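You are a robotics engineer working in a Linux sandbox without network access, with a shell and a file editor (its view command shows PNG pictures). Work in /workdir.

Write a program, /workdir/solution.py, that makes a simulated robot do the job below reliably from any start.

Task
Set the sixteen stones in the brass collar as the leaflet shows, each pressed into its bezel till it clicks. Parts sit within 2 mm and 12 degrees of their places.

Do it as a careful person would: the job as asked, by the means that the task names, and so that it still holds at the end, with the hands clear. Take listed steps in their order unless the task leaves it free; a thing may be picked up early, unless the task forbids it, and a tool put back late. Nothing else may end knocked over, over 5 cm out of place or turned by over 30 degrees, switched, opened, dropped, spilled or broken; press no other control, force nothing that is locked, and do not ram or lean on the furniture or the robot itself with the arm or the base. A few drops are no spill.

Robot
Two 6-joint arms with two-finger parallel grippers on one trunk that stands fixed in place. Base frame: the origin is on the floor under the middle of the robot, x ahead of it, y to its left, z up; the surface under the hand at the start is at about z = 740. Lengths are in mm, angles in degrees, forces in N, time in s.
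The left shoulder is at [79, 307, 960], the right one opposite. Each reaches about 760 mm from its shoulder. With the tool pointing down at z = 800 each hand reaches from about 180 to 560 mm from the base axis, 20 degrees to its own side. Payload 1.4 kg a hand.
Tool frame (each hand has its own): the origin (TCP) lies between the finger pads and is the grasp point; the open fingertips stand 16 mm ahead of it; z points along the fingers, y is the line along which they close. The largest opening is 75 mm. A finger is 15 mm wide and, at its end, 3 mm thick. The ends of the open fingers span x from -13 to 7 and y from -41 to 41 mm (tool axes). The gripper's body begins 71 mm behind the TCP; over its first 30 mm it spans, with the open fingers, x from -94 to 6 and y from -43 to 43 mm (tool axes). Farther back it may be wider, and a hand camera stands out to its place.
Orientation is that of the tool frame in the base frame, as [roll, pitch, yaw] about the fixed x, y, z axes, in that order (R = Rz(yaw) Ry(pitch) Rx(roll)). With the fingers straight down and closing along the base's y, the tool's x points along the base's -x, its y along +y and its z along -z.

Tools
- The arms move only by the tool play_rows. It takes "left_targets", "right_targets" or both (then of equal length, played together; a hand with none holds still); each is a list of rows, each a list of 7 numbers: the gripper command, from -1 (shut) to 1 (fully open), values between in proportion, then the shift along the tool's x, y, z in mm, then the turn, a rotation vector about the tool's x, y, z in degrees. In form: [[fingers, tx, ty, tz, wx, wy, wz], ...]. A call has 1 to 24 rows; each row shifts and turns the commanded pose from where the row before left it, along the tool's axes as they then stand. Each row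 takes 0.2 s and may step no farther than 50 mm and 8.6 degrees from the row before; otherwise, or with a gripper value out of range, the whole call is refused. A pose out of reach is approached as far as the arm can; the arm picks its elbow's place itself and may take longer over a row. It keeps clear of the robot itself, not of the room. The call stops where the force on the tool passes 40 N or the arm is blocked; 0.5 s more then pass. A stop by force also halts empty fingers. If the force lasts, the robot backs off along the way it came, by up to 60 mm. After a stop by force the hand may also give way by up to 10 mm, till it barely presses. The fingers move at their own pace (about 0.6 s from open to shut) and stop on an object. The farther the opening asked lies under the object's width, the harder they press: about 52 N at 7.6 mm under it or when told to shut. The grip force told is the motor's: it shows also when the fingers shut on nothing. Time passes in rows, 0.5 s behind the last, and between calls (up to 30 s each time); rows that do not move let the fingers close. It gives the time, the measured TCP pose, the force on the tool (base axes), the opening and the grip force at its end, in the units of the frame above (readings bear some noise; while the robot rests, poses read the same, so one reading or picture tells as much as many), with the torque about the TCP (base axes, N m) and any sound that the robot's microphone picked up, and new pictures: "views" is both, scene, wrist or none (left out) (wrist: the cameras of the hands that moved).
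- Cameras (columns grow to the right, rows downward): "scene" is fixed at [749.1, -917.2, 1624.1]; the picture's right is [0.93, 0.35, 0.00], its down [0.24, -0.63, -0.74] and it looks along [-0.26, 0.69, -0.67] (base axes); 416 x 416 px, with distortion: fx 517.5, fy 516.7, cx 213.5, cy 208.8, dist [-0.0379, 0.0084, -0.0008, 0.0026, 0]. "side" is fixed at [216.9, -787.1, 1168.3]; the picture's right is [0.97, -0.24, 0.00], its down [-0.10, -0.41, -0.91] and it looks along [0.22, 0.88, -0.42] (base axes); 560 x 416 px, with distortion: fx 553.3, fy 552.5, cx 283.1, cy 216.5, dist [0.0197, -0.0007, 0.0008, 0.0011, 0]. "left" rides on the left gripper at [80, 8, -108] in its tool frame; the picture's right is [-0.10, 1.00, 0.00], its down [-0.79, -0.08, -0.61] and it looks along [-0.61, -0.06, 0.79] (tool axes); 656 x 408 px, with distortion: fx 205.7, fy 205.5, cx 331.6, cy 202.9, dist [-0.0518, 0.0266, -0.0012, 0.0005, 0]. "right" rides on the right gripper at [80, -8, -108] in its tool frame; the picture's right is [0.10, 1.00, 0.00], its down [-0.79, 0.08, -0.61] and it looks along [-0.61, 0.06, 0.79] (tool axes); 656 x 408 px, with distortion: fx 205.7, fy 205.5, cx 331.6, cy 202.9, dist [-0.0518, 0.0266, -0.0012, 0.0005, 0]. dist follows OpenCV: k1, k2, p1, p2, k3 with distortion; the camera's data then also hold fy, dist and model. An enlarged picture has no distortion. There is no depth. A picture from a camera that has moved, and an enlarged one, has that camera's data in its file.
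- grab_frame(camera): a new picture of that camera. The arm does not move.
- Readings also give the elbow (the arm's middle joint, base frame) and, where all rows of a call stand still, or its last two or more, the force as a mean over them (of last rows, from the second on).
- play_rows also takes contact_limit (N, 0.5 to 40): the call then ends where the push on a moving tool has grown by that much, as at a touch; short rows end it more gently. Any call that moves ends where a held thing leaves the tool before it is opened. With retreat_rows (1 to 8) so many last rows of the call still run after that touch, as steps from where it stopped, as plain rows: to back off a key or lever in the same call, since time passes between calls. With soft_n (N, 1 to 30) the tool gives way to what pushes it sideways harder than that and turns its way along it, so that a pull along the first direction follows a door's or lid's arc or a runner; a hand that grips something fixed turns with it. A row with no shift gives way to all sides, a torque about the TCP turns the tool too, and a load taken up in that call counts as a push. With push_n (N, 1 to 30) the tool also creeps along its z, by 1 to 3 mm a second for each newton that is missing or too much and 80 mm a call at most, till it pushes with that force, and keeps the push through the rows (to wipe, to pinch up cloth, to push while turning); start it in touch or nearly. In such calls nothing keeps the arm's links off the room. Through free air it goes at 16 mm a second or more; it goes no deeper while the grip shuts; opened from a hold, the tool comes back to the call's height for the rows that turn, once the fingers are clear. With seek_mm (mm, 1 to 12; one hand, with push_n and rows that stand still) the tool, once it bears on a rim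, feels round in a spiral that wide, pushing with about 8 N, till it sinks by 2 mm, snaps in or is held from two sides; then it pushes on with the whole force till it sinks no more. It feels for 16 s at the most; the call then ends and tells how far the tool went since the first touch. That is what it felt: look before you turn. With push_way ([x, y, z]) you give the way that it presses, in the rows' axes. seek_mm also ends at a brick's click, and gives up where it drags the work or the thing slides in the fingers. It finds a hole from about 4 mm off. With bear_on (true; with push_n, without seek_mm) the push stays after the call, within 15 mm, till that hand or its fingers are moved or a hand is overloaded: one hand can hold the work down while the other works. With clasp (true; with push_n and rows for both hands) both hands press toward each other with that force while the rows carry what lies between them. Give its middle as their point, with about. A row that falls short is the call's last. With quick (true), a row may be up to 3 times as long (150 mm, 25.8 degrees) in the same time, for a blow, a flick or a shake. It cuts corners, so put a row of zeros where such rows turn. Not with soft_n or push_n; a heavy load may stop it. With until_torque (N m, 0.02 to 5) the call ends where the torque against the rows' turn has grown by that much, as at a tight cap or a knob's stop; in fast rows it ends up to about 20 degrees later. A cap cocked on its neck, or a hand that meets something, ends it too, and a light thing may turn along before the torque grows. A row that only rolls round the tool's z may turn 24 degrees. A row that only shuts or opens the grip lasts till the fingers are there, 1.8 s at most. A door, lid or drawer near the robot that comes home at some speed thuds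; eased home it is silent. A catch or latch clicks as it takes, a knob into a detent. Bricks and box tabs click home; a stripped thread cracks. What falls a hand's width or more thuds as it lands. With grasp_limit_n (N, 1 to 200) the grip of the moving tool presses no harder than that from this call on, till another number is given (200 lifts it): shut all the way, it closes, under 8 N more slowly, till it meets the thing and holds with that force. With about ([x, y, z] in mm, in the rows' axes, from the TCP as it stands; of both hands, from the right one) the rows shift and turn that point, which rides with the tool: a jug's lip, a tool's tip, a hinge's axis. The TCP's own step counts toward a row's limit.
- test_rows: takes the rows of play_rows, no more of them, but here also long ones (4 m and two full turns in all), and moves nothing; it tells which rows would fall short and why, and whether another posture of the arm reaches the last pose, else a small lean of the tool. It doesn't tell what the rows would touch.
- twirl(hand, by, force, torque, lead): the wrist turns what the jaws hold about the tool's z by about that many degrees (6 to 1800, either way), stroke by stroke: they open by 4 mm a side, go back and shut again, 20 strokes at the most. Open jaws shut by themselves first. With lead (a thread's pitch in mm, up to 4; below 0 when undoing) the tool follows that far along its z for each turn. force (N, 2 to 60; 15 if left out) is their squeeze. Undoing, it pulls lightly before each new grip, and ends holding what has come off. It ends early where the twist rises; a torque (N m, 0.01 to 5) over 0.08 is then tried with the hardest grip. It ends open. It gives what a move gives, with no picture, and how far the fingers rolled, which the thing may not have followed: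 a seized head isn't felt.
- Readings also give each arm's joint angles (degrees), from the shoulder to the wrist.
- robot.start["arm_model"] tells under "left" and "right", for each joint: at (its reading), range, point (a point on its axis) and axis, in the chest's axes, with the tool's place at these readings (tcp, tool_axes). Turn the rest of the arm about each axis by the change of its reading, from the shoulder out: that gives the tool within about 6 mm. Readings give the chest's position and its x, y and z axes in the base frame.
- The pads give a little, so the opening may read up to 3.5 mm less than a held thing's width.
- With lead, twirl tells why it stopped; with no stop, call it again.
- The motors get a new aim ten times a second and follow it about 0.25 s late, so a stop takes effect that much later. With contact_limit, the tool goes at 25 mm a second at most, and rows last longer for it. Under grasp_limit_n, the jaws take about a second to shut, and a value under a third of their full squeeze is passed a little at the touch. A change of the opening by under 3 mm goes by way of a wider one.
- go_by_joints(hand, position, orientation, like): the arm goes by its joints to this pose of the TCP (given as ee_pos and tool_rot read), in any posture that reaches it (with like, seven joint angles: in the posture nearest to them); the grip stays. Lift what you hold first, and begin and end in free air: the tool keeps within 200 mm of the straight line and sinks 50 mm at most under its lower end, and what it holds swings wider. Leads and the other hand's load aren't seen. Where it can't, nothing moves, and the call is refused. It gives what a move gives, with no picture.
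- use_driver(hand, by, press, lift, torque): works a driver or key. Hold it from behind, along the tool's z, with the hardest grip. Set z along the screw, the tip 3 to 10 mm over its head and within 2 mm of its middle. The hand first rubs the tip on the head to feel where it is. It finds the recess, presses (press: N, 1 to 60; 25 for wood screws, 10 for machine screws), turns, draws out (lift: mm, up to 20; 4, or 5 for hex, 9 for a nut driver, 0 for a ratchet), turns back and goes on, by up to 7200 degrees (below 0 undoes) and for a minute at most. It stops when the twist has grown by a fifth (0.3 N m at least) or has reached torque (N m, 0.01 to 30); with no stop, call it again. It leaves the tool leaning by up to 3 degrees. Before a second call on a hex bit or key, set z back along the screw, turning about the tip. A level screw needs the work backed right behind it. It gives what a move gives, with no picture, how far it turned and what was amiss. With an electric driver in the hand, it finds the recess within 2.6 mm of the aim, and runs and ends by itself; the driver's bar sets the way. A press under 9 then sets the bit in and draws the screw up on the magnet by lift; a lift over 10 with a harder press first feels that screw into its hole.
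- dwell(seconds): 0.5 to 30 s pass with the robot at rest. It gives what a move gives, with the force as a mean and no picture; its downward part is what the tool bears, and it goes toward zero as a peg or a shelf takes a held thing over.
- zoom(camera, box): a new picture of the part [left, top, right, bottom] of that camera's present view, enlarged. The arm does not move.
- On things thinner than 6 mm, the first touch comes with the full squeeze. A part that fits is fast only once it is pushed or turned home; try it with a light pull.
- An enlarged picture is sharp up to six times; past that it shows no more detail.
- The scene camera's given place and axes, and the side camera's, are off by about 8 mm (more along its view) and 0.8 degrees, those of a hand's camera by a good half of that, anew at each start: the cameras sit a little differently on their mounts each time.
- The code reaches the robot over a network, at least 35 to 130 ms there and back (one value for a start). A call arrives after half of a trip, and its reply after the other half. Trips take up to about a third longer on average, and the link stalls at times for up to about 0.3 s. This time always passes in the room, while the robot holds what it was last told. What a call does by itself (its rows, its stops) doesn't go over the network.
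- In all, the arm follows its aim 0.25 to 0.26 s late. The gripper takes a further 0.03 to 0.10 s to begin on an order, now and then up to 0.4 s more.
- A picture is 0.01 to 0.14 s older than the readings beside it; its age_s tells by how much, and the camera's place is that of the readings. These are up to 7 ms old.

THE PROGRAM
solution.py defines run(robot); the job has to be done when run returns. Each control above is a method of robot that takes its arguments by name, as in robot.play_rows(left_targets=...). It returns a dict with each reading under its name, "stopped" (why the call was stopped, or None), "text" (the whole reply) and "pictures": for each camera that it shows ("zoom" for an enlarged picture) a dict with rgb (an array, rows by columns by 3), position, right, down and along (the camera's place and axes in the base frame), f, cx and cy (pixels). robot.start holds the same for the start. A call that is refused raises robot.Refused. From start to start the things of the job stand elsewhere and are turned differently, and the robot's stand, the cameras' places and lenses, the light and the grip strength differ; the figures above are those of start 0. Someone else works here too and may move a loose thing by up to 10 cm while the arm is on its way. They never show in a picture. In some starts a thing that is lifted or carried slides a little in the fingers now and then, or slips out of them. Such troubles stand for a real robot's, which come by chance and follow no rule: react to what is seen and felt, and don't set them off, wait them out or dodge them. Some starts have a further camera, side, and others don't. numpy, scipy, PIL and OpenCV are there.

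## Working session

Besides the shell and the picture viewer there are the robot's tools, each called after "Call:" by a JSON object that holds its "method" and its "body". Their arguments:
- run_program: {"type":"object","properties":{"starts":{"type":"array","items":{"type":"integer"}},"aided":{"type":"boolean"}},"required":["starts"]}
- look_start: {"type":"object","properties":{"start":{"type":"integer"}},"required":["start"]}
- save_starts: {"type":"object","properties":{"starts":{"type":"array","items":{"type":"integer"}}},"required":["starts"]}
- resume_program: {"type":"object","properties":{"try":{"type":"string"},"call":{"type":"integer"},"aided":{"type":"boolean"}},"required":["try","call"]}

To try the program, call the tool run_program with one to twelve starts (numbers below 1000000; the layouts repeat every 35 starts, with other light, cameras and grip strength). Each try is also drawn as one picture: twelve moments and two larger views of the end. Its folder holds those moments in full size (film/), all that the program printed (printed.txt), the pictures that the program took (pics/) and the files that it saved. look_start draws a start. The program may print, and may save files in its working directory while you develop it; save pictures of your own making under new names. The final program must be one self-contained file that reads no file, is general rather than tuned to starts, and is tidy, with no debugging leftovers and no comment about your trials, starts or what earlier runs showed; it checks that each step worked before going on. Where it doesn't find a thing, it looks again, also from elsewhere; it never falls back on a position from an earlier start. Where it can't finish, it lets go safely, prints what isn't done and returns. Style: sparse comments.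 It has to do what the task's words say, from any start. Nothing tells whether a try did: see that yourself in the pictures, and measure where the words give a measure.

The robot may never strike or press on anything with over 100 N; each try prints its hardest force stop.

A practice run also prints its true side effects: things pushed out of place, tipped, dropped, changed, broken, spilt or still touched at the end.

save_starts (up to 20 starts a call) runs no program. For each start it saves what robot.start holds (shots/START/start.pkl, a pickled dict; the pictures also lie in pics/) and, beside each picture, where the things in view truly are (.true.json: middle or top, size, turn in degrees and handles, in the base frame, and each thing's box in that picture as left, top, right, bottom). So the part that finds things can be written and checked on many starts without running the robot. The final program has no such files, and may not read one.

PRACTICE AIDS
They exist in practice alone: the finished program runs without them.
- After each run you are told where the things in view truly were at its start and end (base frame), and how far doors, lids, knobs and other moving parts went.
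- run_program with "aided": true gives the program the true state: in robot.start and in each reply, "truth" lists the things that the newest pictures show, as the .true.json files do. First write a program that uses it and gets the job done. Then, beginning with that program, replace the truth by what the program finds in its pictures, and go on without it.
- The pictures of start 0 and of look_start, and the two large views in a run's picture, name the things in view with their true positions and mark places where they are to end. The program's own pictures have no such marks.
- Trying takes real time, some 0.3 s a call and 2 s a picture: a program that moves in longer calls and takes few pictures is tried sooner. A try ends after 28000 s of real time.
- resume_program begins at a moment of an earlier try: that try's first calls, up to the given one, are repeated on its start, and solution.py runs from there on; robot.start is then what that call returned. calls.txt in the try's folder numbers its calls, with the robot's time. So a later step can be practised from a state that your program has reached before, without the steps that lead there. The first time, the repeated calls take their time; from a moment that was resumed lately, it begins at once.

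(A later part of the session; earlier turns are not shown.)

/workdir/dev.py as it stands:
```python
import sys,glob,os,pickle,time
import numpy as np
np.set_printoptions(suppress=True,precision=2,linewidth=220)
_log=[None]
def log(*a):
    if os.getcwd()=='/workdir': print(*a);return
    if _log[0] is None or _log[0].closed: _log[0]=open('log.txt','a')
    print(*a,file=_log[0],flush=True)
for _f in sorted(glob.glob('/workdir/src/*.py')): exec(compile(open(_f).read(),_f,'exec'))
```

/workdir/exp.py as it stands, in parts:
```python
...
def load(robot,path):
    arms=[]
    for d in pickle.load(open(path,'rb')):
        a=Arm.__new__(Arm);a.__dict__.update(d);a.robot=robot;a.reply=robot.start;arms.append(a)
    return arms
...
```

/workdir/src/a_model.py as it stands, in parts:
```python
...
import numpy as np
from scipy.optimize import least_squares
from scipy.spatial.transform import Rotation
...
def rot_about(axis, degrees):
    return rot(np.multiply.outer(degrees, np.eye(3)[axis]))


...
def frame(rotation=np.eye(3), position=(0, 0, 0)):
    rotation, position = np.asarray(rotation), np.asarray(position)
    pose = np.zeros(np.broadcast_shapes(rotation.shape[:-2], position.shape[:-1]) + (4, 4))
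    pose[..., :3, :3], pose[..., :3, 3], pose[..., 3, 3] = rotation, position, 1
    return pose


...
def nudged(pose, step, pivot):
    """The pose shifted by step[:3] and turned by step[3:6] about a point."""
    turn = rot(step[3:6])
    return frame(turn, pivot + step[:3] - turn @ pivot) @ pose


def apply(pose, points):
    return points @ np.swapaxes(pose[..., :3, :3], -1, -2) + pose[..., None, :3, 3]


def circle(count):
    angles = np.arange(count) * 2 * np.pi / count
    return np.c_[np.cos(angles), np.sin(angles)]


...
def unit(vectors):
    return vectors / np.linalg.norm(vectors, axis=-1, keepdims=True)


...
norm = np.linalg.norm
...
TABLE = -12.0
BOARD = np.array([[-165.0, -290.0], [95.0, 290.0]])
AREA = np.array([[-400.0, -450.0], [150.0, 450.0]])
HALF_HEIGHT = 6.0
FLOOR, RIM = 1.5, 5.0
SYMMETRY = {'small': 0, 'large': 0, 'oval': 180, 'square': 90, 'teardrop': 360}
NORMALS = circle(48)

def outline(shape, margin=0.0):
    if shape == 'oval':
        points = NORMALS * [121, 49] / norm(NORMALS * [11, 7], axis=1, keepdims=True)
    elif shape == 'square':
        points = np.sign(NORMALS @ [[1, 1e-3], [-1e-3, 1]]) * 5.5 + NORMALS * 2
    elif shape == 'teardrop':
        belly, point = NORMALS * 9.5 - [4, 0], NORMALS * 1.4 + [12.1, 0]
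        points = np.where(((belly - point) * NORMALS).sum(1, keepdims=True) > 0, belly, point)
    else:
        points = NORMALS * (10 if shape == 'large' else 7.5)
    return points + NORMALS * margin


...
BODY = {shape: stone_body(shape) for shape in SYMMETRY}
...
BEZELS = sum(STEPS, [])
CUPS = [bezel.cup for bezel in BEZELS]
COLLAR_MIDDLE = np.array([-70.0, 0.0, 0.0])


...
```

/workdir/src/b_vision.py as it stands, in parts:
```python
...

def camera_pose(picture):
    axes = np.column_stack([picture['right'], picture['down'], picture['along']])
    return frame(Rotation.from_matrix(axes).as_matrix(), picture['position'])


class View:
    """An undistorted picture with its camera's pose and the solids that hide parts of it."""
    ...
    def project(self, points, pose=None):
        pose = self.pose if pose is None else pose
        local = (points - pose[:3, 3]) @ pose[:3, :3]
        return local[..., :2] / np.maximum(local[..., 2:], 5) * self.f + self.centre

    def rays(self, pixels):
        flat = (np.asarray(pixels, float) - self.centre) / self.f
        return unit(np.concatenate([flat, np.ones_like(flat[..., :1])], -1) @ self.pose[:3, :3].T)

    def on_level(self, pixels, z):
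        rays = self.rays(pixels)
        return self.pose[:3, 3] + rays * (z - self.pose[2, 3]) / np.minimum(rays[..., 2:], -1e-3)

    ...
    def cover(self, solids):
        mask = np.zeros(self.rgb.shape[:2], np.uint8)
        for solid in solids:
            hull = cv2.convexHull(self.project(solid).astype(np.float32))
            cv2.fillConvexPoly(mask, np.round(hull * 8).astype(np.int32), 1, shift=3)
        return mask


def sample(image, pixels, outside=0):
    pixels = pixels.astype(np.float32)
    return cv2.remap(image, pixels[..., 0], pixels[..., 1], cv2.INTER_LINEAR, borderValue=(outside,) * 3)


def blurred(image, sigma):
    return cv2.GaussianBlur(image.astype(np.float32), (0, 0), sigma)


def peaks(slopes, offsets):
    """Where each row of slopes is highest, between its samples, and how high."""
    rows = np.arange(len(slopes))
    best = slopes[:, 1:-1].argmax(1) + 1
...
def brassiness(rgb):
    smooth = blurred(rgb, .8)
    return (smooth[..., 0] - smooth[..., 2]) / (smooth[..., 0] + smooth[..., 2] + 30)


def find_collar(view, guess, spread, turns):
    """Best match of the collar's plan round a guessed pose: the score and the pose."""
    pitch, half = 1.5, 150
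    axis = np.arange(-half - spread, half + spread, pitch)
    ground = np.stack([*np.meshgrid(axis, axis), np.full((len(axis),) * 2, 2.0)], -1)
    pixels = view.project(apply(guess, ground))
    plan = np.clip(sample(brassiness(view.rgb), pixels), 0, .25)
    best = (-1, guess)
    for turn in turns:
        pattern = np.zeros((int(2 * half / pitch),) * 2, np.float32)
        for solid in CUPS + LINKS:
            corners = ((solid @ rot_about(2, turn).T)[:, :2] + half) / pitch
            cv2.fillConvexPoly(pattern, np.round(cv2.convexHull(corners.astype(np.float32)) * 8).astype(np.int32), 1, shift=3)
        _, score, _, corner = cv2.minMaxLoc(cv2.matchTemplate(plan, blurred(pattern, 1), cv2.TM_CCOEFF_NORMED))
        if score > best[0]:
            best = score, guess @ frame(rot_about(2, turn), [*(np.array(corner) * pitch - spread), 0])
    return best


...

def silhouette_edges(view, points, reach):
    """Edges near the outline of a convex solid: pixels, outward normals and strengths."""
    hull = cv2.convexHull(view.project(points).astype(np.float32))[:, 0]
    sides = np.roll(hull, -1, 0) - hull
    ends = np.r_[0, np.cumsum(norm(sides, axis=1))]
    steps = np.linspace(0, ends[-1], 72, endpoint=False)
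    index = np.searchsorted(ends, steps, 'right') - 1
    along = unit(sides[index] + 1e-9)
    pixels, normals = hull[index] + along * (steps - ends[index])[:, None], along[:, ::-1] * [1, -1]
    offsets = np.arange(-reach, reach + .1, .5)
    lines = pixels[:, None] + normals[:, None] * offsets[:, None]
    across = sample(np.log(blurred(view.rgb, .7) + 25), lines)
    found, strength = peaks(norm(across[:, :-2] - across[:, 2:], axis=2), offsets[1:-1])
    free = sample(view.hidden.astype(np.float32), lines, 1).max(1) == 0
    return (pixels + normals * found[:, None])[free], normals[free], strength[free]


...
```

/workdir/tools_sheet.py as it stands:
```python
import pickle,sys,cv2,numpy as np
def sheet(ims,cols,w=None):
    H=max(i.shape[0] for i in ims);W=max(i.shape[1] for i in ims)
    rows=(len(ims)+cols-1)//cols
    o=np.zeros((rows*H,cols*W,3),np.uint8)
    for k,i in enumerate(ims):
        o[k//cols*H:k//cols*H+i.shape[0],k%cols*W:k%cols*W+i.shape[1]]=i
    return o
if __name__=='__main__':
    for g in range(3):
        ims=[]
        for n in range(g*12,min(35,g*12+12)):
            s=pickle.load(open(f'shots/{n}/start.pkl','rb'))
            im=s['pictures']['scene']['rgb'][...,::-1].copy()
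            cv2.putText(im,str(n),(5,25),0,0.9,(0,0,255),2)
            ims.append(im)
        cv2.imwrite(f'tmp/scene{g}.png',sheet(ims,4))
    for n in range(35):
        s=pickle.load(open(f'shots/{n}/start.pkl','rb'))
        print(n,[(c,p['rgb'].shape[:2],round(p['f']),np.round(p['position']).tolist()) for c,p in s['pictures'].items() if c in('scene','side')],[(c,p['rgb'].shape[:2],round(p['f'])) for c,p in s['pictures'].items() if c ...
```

View /workdir/tmp/a.png

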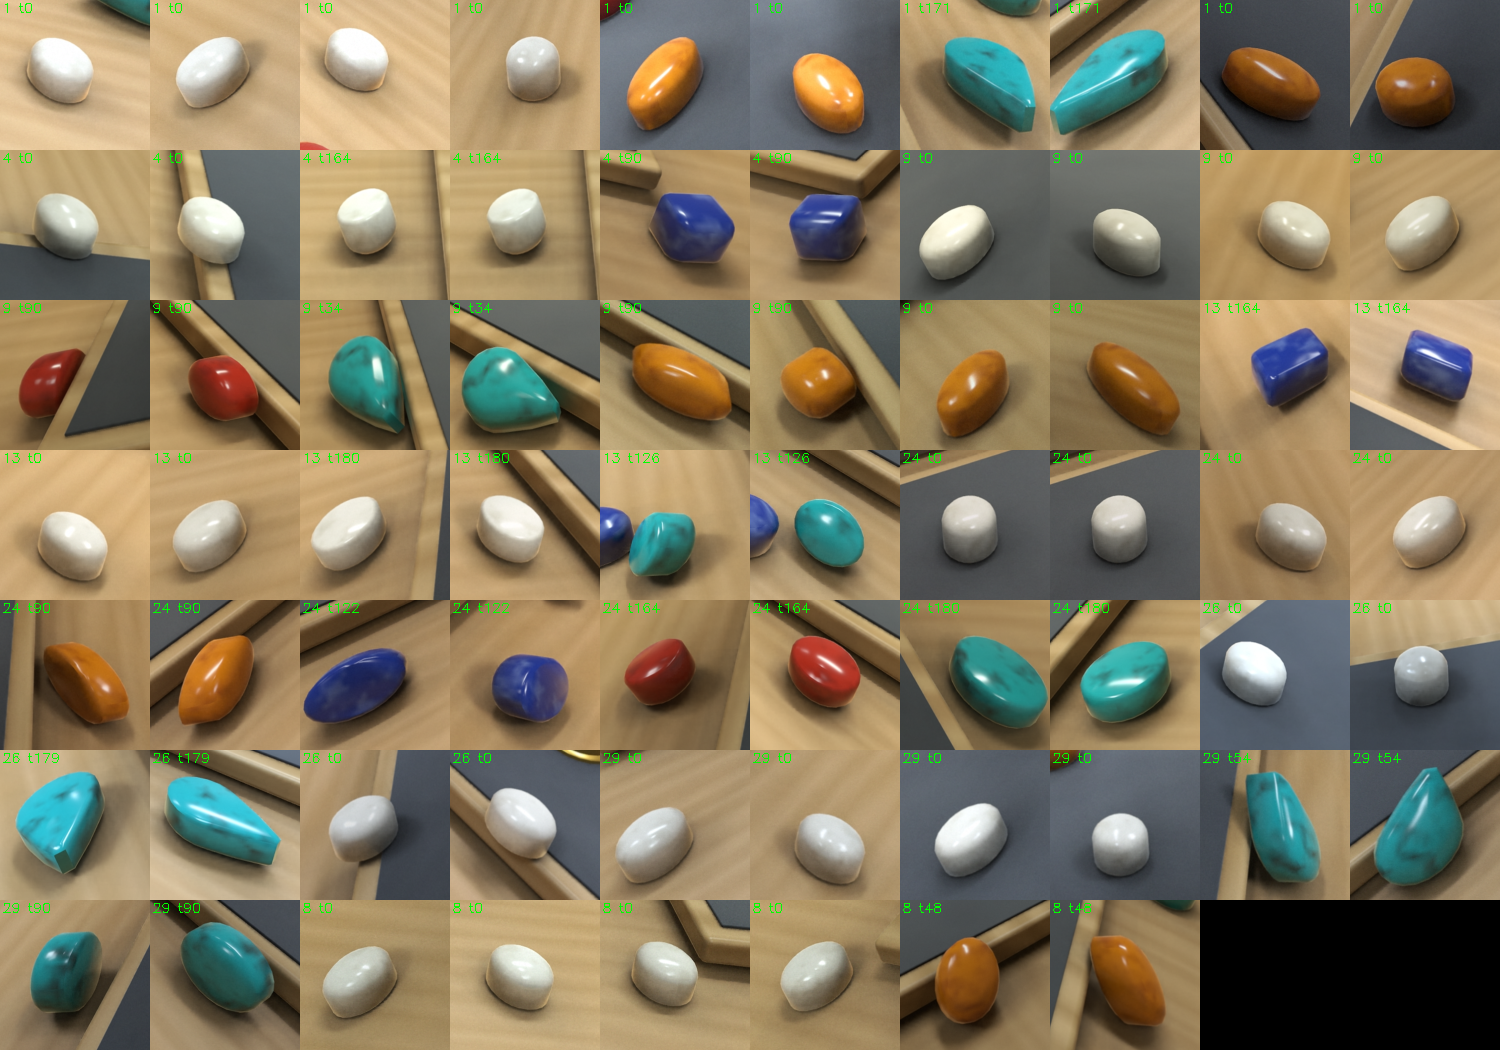

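```bash
cd /workdir && cat > tmp/ds.py <<'E'
import sys; sys.path.insert(0,'/workdir')
from dev import *
from tools_sheet import sheet
C=pickle.load(open('/workdir/data/collars.pkl','rb'))
def sets(ns=(1,4,9,13,24,26,29,8)):
    for n in ns:
        D=pickle.load(open(f'/workdir/data/set{n}.pkl','rb'));D['n']=n
        for t in [t for t,_ in D['close']]+list(D['truth'].values()):
            if 'stone' not in t['name']: continue
            t['p']=np.array(t['centre'])-[*C[n][:2],752];w=t['name'].split();t['shape']=w[0];t['colour']=w[-2]
        D['stones']=[t for t in D['truth'].values() if 'stone' in t['name']]
        yield D
E
cat > tmp/t4.py <<'E'
from ds import *
img=np.zeros((700,900,3),np.float32);bg=np.zeros((700,900));fg={}
def xy(px):
    l=np.log(px+12.);u=l[:,0]-l[:,1];v=l[:,1]-l[:,2]
    return np.clip((u*200+520).astype(int),0,899),np.clip((450-v*200).astype(int),0,699)
for D in sets():
    P=np.array([t['p'] for t in D['stones']])
    for v in D['survey']:
        s=blurred(v.rgb,1);pix=np.stack(np.meshgrid(np.arange(0,656,2),np.arange(0,408,2)),-1).reshape(-1,2);g=v.on_level(pix,-3)
        ok=(norm(g[:,None,:2]-P[:,:2],axis=2).min(1)>30)&(g[:,0]<100)&(g[:,0]>-380)&(abs(g[:,1])<430)&(v.hidden[pix[:,1],pix[:,0]]==0)
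        x,y=xy(s[pix[ok,1],pix[ok,0]]);np.add.at(bg,(y,x),1)
    for t,V in D['close']:
        for v in V:
            s=blurred(v.rgb,2);c=v.project(t['p']+np.c_[np.random.uniform(-3,3,(60,2)),np.zeros(60)]).astype(int)
            fg.setdefault(t['colour'],[]).append(s[np.clip(c[:,1],0,407),np.clip(c[:,0],0,655)])
img[:]=np.clip(np.log1p(bg)*35,0,255)[...,None]
for k,col in dict(red=(0,0,255),orange=(0,140,255),teal=(200,200,0),blue=(255,80,0),white=(0,255,0)).items():
    x,y=xy(np.vstack(fg[k]));img[y,x]=col
for a in np.arange(-2.5,2,.5):
    cv2.line(img,(int(a*200+520),0),(int(a*200+520),699),(60,60,60));cv2.line(img,(0,int(450-a*200)),(899,int(450-a*200)),(60,60,60))
cv2.circle(img,(520,450),4,(255,0,255));cv2.imwrite('/workdir/tmp/a.png',img)
E
cd tmp && python3 t4.py
```

```text
[ WARN:0@9.634] global loadsave.cpp:1063 imwrite_ Unsupported depth image for selected encoder is fallbacked to CV_8U.
```

View /workdir/tmp/a.png

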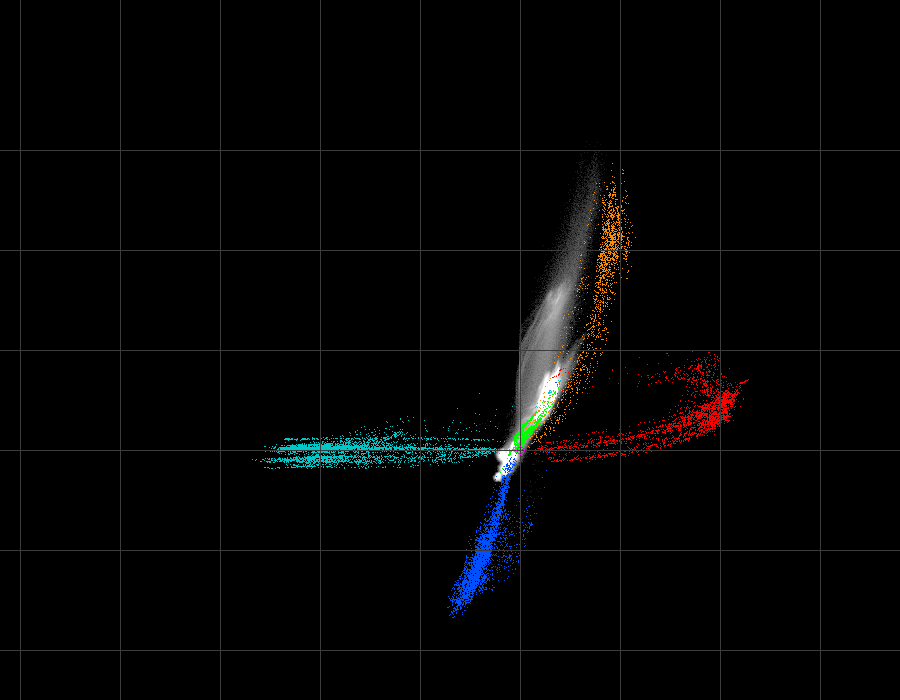

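```bash
cd /workdir && python3 - <<'E'
s=open('src/b_vision.py').read()
s=s.replace('''        return mask


def sample''','''        return mask

    def closeup(self, point, span):
        """What the camera would show, at DETAIL pixels to the millimetre, if it faced the point."""
        along = unit(point - self.pose[:3, 3])
        right = unit(np.cross(along, [0, 1e-3, 1]))
        size = int(span * DETAIL)
        lens = {'rgb': np.zeros((size, size, 3)), 'f': DETAIL * norm(point - self.pose[:3, 3]), 'cx': size / 2, 'cy': size / 2}
        near = View(lens, frame(np.column_stack([right, np.cross(along, right), along]), self.pose[:3, 3]))
        pixels = self.project(self.pose[:3, 3] + 100 * near.rays(np.stack(np.meshgrid(range(size), range(size)), -1)))
        near.rgb, near.hidden = sample(self.rgb, pixels), sample(self.hidden, pixels, 1)
        return near


def sample''').replace("def camera_pose","DETAIL = 7.0\n\n\ndef camera_pose")
open('src/b_vision.py','w').write(s)
E
cat > tmp/t5.py <<'E'
from ds import *
ims=[]
for D in sets((13,24,26)):
    for t,V in D['close']:
        if t['tilt']>170 or (t['tilt']<3 and (t['colour']=='white' or t['shape'] in('large',) and t['colour']=='teal'))or t['shape']=='teardrop':
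            v=V[0].closeup(t['p'],34);im=v.rgb[...,::-1].copy();cv2.putText(im,f"{D['n']} t{t['tilt']}",(2,12),0,.45,(0,255,0),1);ims.append(im)
cv2.imwrite('/workdir/tmp/a.png',sheet(ims,6))
E
cd tmp && python3 t5.py
```

```text
(no output)
```

View /workdir/tmp/a.png

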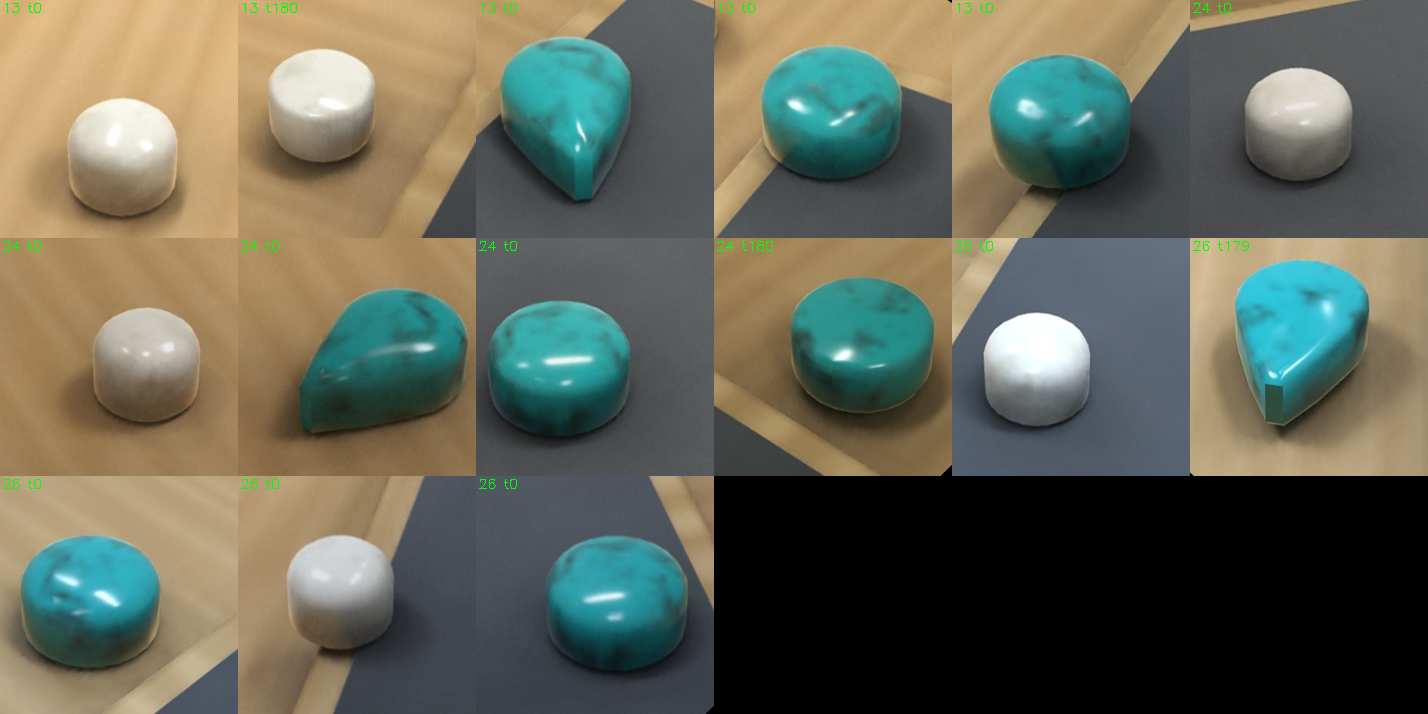

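```bash
cd /workdir && python3 - <<'E'
s=open('src/b_vision.py').read()
a=s.index('def silhouette_edges')
open('tmp/old_track.py','w').write(s[a:])
open('src/b_vision.py','w').write(s[:a].rstrip()+'\n')
s=open('src/a_model.py').read()
s=s.replace("""CUPS = [bezel.cup for bezel in BEZELS]
""","""CUPS = [bezel.cup for bezel in BEZELS]
SHAPES = {bezel.colour: sorted({other.shape for other in BEZELS if other.colour == bezel.colour}) for bezel in BEZELS}
""")
s=s.replace('''def outline(shape''','''def level_at(points, margin=0.0):
    """Height of the table, or of the board, under points."""
    within = (points[..., :2] > BOARD[0] - margin) & (points[..., :2] < BOARD[1] + margin)
    return np.where(within.all(-1), 0, TABLE)


def outline(shape''')
open('src/a_model.py','w').write(s)
E
cat > src/bb_stones.py <<'E'


# ---------------------------------------------------------------- stones in pictures

def tint(rgb, colour, scale):
    """Above 0 where a picture, at that many pixels to the millimetre, looks like such a stone."""
    red, green, blue = np.moveaxis(np.log(blurred(rgb, .6 + .1 * scale) + 12), -1, 0)
    warm, yellow = red - green, green - blue
    if colour == 'white':
        lighter = cv2.morphologyEx(blue, cv2.MORPH_TOPHAT, np.ones((int(24 * scale),) * 2, np.uint8))
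        return np.min([lighter - .15, .3 - yellow, yellow + .2, .22 - abs(warm)], 0)
    if colour == 'orange':
        return np.min([yellow - .64, .75 - warm, 2 * (warm - .14 - .1 * yellow)], 0)
    return {'red': warm - .4 - .3 * np.maximum(yellow, 0), 'teal': -warm - .35, 'blue': -yellow - .28}[colour]


def patches(mask, scale):
    """Centres and areas of the stone-sized patches of a mask."""
    def disc(size):
        return cv2.getStructuringElement(cv2.MORPH_ELLIPSE, (int(size * scale) | 1,) * 2)

    mask = cv2.morphologyEx(mask.astype(np.uint8), cv2.MORPH_CLOSE, disc(2))
    _, _, stats, centres = cv2.connectedComponentsWithStats(cv2.morphologyEx(mask, cv2.MORPH_OPEN, disc(6)))
    areas = stats[1:, cv2.CC_STAT_AREA] / scale ** 2
    return [(centre, area) for centre, area in zip(centres[1:], areas) if 50 < area < 1200]


def spot_stones(view):
    """Colours and rough places of what may be stones."""
    scale, found = 1.5, []
    ground = np.stack(np.meshgrid(*[np.arange(*span, 1 / scale) for span in AREA.T], [0.0]), -1)[:, :, 0]
    pixels = view.project(ground)
    plan = cv2.remap(view.rgb, pixels.astype(np.float32), None, cv2.INTER_LINEAR, borderMode=cv2.BORDER_REPLICATE)
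    seen = (sample(view.hidden, pixels, 1) == 0) & (unit(view.pose[:3, 3] - ground)[..., 2] > .5)
    seen &= (ground[..., :2] < EASEL[0]).any(-1) | (ground[..., :2] > EASEL[1]).any(-1)
    for colour in SHAPES:
        for centre, area in patches((tint(plan, colour, scale) > 0) & seen, scale):
            pixel = view.project(np.r_[AREA[0] + centre / scale, 0])
            place = view.on_level(pixel, HALF_HEIGHT)
            found.append((colour, place if level_at(place) == 0 else view.on_level(pixel, TABLE + HALF_HEIGHT)))
    return found


def best_loop(scores, stiffness):
    """One column for each row of a closed band, with high scores and few jumps."""
    count, columns = len(scores), np.arange(scores.shape[1])
    jumps = stiffness * np.abs(columns[:, None] - columns) ** 1.5
    total, sources = np.zeros(len(columns)), []
    for row in np.vstack([scores[count // 2:], scores, scores[:count // 2]]):
        options = total - jumps
        sources.append(options.argmax(1))
        total = options.max(1) + row
    path = [total.argmax()]
    for source in sources[:0:-1]:
        path.append(source[path[-1]])
    return np.array(path[::-1][count - count // 2:][:count])


def hull_sides(pixels):
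    corners = cv2.convexHull(pixels.astype(np.float32))[:, 0].astype(float)
    sides = np.roll(corners, -1, 0) - corners
    return corners, sides, unit(sides[:, ::-1] * [1, -1] + 1e-12)


def trace(view, colour, guess, reach):
    """Points of a stone's outline in a close-up, within reach of the hull of guessed pixels."""
    corners, sides, _ = hull_sides(guess)
    ends = np.r_[0, np.cumsum(norm(sides, axis=1))]
    steps = np.linspace(0, ends[-1], 96, endpoint=False)
    ring = np.column_stack([np.interp(steps, ends, np.r_[axis, axis[0]]) for axis in corners.T])
    normals = unit((np.roll(ring, -2, 0) - np.roll(ring, 2, 0))[:, ::-1] * [1, -1])
    offsets = np.arange(-int(reach * DETAIL) - 2, int(reach * DETAIL) + 3.0)
    lines = ring[:, None] + normals[:, None] * offsets[:, None]
    free = sample(blurred(view.hidden, 2.5), lines, 1) < .02
    across = sample(np.log(blurred(view.rgb, .8) + 25), lines)
    edges = norm(np.gradient(across, axis=1), axis=2) * free
    inside = np.clip(sample(tint(view.rgb, colour, DETAIL), lines) / .1, -1, 1) * free
    inside = np.where(inside < 0, inside * (.15 if colour == 'white' else .5), inside)
    path = best_loop((np.sqrt(edges / .1) + np.cumsum(inside, 1) / DETAIL)[:, 2:-2], .06) + 2
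    rows, near = np.arange(len(path))[:, None], path[:, None] + np.arange(-2, 3)
    shift, strength = peaks(edges[rows, near], np.arange(-2.0, 3))
    return (ring + normals * (offsets[path] + shift)[:, None])[free[rows, near].all(1) & (strength > .015)]


def find_outline(view, colour, place, slack):
    """A close-up of the patch of that colour that is nearest to a place, and its outline."""
    wide = view.closeup(place, 2 * slack + 40)
    centres = [centre for centre, _ in patches((tint(wide.rgb, colour, DETAIL) > 0) & (wide.hidden == 0), DETAIL)]
    centre = min(centres, key=lambda centre: norm(centre - wide.centre), default=None)
    if centre is None or norm(centre - wide.centre) > slack * DETAIL:
        return None
    for _ in range(2):
        place = wide.pose[:3, 3] + wide.rays(centre) * norm(place - wide.pose[:3, 3])
        wide = view.closeup(place, 44)
        edges = trace(wide, colour, wide.centre + circle(48) * 10.5 * DETAIL, 7)
        if len(edges) < 40:
            return None
        centre = (edges.min(0) + edges.max(0)) / 2
    return wide, edges


def outline_gaps(view, edges, points):
    """How far edge pixels lie outside the outline of a convex solid, in millimetres."""
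    corners, _, normals = hull_sides(view.project(points))
    return (edges @ normals.T - (corners * normals).sum(1)).max(1) / DETAIL + EDGE_BIAS


def fit_outlines(outlines, shape, pose, turns, shifts):
    """Fits one turn, and a shift for each outline; the rows of turns and shifts are likely steps.

    Returns the pose in each outline's view, and the misfit.
    """
    def poses(amounts):
        turn = amounts[:len(turns)] @ turns
        return [nudged(pose, np.r_[part @ shifts, turn], pose[:3, 3])
                for part in amounts[len(turns):].reshape(len(outlines), -1)]

    def misfit(amounts):
        gaps = [outline_gaps(*seen, apply(moved, BODY[shape])) for seen, moved in zip(outlines, poses(amounts))]
        return np.concatenate(gaps + [amounts * .15])

    amounts = np.zeros(len(turns) + len(shifts) * len(outlines))
    for scale in (1.0, .15):
        fit = least_squares(misfit, amounts, lambda x: approx_fprime(x, misfit, .003), loss='cauchy', f_scale=scale,
                            max_nfev=12, ftol=1e-3)
        amounts = fit.x
    return poses(amounts), np.sqrt(2 * fit.cost / len(fit.fun))


def orientations(shape):
    tilts = [(tilt, way) for tilt in range(0, 181, 15)
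             for way in np.linspace(0, 360, int(24 * np.sin(np.radians(tilt))) + 1, endpoint=False)]
    tilt, way, spin = np.array([(*lean, spin) for lean in tilts for spin in range(0, SYMMETRY[shape] or 1, 15)]).T
    return rot_about(2, way) @ rot_about(1, tilt) @ rot_about(2, spin)


def tilt_of(pose):
    return np.degrees(np.arccos(np.clip(pose[..., 2, 2], -1, 1)))


def identify(outlines, colour):
    """Misfits, shapes and poses that may explain the outlines, the likeliest first."""
    place = meeting_point(outlines)
    ways = circle(24)
    centring = np.eye(len(ways)) - ways @ ways.T * 2 / len(ways)
    results = []
    for shape in SHAPES[colour]:
        rotations = orientations(shape)
        costs = 0
        for view, edges in outlines:
            seen = (edges @ ways.T).max(0) / view.scale(place)
            extents = (BODY[shape][::2] @ (np.swapaxes(rotations, 1, 2) @ view.pose[:3, :2] @ ways.T)).max(1)
            costs = costs + np.abs((extents - seen) @ centring).mean(1) / len(outlines)
        tilts = tilt_of(rotations)
        for low, high in ((0, 1), (1, 50), (50, 130), (130, 181)):
            best = np.where((tilts >= low) & (tilts < high), costs, 99).argmin()
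            if costs[best] < 1.2:
                turns = np.diag([15, 15, 15.0])[2 if low == 0 else 0:]
                poses, misfit = fit_outlines(outlines, shape, frame(rotations[best], place), turns, np.eye(3) * 4)
                results.append((misfit, shape, np.mean(poses, 0)))
    return sorted(results, key=lambda result: result[0])


def meeting_point(outlines):
    """Where the lines of sight to the outlines' middles come nearest to each other."""
    weights, sums = 0, 0
    for view, edges in outlines:
        ray = view.rays((edges.min(0) + edges.max(0)) / 2)
        across = np.eye(3) - .98 * np.outer(ray, ray)
        weights, sums = weights + across, sums + across @ (view.pose[:3, 3] + ray * view.f / DETAIL)
    return np.linalg.solve(weights, sums)


EDGE_BIAS = 0.07
E
sed -i 's/from scipy.optimize import least_squares/from scipy.optimize import approx_fprime, least_squares/; s/^HALF_HEIGHT = 6.0/EASEL = np.array([[100.0, -215.0], [400.0, 215.0]])\nHALF_HEIGHT = 6.0/' src/a_model.py
cat > tmp/t6.py <<'E'
from ds import *
ims=[]
for D in sets():
    P=np.array([t['p'] for t in D['stones']]);hit=np.zeros(len(P));fp=[];err=[];t0=time.time()
    for v in D['survey']:
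        for c,p in spot_stones(v):
            d=norm(P[:,:2]-p[:2],axis=1)+[0 if t['colour']==c else 99 for t in D['stones']];k=d.argmin()
            if d[k]<20: hit[k]+=1;err.append(d[k])
            else:
                fp.append(f"{c}({p[0]:.0f},{p[1]:.0f})");im=v.closeup(p,60).rgb[...,::-1];im=cv2.resize(im,(120,120),interpolation=cv2.INTER_AREA);cv2.putText(im,f"{D['n']}{c}",(2,12),0,.45,(0,255,0),1);ims.append(im)
    print(D['n'],'missed',[(t['name'],t['p']) for t,h in zip(D['stones'],hit) if not h],'hits',hit.sum(),'err',np.percentile(err,[50,90,100]),'fp',len(fp),round(time.time()-t0,1))
cv2.imwrite('/workdir/tmp/a.png',sheet(ims[:72],12))
E
cd tmp && python3 t6.py
```

```text
1 missed [] hits 48.0 err [ 4.49  7.39 11.85] fp 123 7.0
4 missed [] hits 51.0 err [ 4.76  8.66 10.5 ] fp 145 8.3
9 missed [] hits 51.0 err [ 5.15  8.42 14.19] fp 84 7.0
13 missed [] hits 55.0 err [ 5.51  8.46 17.55] fp 147 7.7
24 missed [] hits 48.0 err [3.98 6.53 9.67] fp 66 6.2
26 missed [('small round white stone', array([-164.,  -49.,    6.]))] hits 50.0 err [ 3.04  6.67 14.49] fp 87 8.2
29 missed [] hits 56.0 err [4.36 7.87 9.38] fp 110 8.2
8 missed [] hits 54.0 err [ 2.79  6.35 14.58] fp 115 7.2
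```

View /workdir/tmp/a.png

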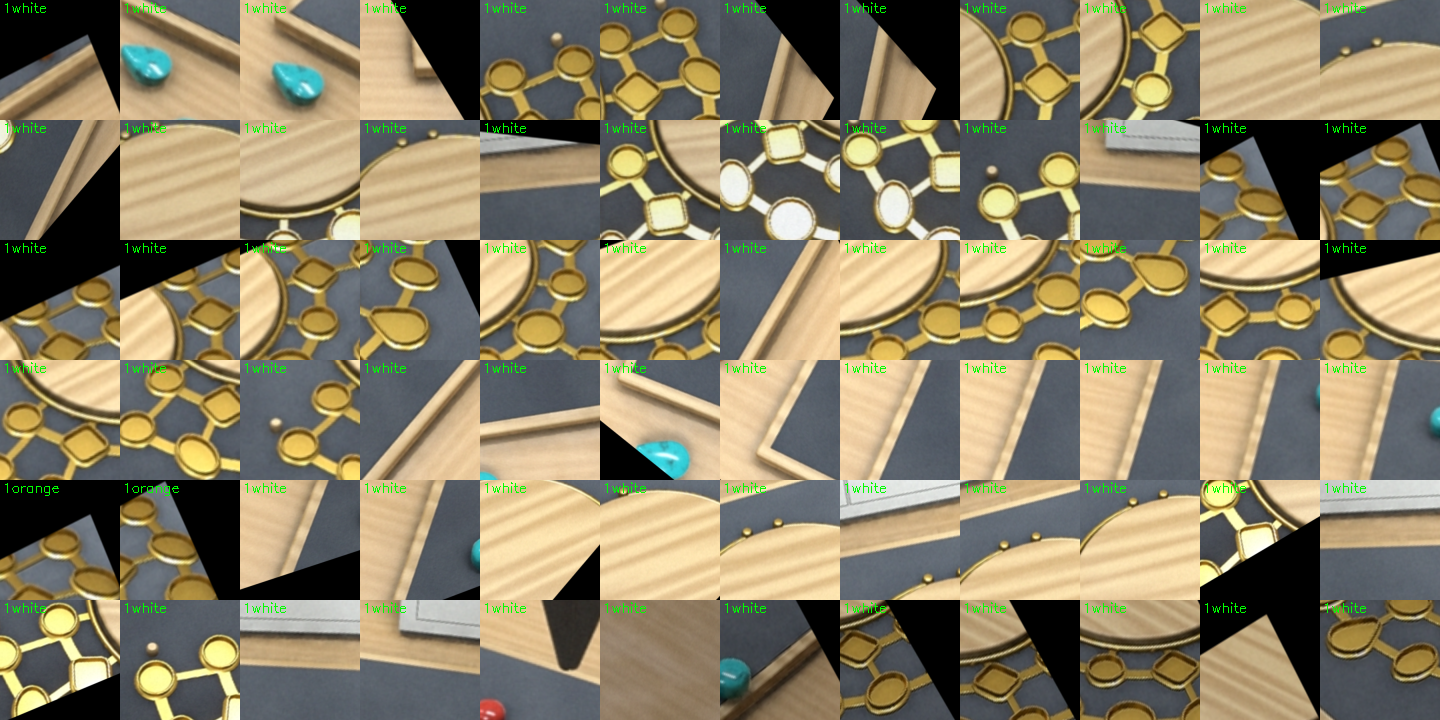

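```bash
cd /workdir && python3 - <<'E'
s=open('src/bb_stones.py').read()
s=s.replace("""        lighter = cv2.morphologyEx(blue, cv2.MORPH_TOPHAT, np.ones((int(24 * scale),) * 2, np.uint8))
        return np.min([lighter - .15, .3 - yellow, yellow + .2, .22 - abs(warm)], 0)
""","""        light = np.logaddexp(blue, red - 1.2)
        coarse = blurred(cv2.resize(light, None, fx=1 / scale, fy=1 / scale, interpolation=cv2.INTER_AREA), 1)
        ring = cv2.circle(np.zeros((35, 35), np.uint8), (17, 17), 17, 1)
        around = cv2.resize(cv2.erode(cv2.dilate(coarse, ring), np.ones((15, 15))), light.shape[::-1])
        return np.min([light - around - .07, .3 - yellow, yellow + .15, .22 - abs(warm)], 0)
""")
s=s.replace("""    plan = cv2.remap(view.rgb, pixels.astype(np.float32), None, cv2.INTER_LINEAR, borderMode=cv2.BORDER_REPLICATE)
""","""    plan = sample(view.rgb, pixels)
""")
open('src/bb_stones.py','w').write(s)
s=open('src/b_vision.py').read()
s=s.replace("""def sample(image, pixels, outside=0):
    pixels = pixels.astype(np.float32)
    return cv2.remap(image, pixels[..., 0], pixels[..., 1], cv2.INTER_LINEAR, borderValue=(outside,) * 3)""","""def sample(image, pixels, outside=None):
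    border = {'borderMode': cv2.BORDER_REPLICATE} if outside is None else {'borderValue': outside}
    return cv2.remap(image, pixels.astype(np.float32), None, cv2.INTER_LINEAR, **border)""")
s=s.replace("plan = np.clip(sample(brassiness(view.rgb), pixels), 0, .25)","plan = np.clip(sample(brassiness(view.rgb), pixels, 0), 0, .25)")
open('src/b_vision.py','w').write(s)
E
cd tmp && sed -i 's/            else:$/            elif norm(p[:2])>135 or p[0]>65:/' t6.py && python3 t6.py
```

```text
1 missed [] hits 48.0 err [ 4.49  7.74 11.85] fp 0 4.2
4 missed [] hits 49.0 err [ 5.32  8.17 10.5 ] fp 0 5.1
9 missed [] hits 50.0 err [ 5.15  8.5  14.19] fp 0 5.0
13 missed [] hits 55.0 err [ 5.13  8.1  17.55] fp 2 4.6
24 missed [] hits 48.0 err [3.98 6.53 9.67] fp 0 4.5
26 missed [] hits 53.0 err [ 3.04  6.3  14.49] fp 0 5.9
29 missed [] hits 55.0 err [4.37 7.87 9.38] fp 0 5.0
8 missed [] hits 52.0 err [2.79 5.91 9.94] fp 0 5.8
```

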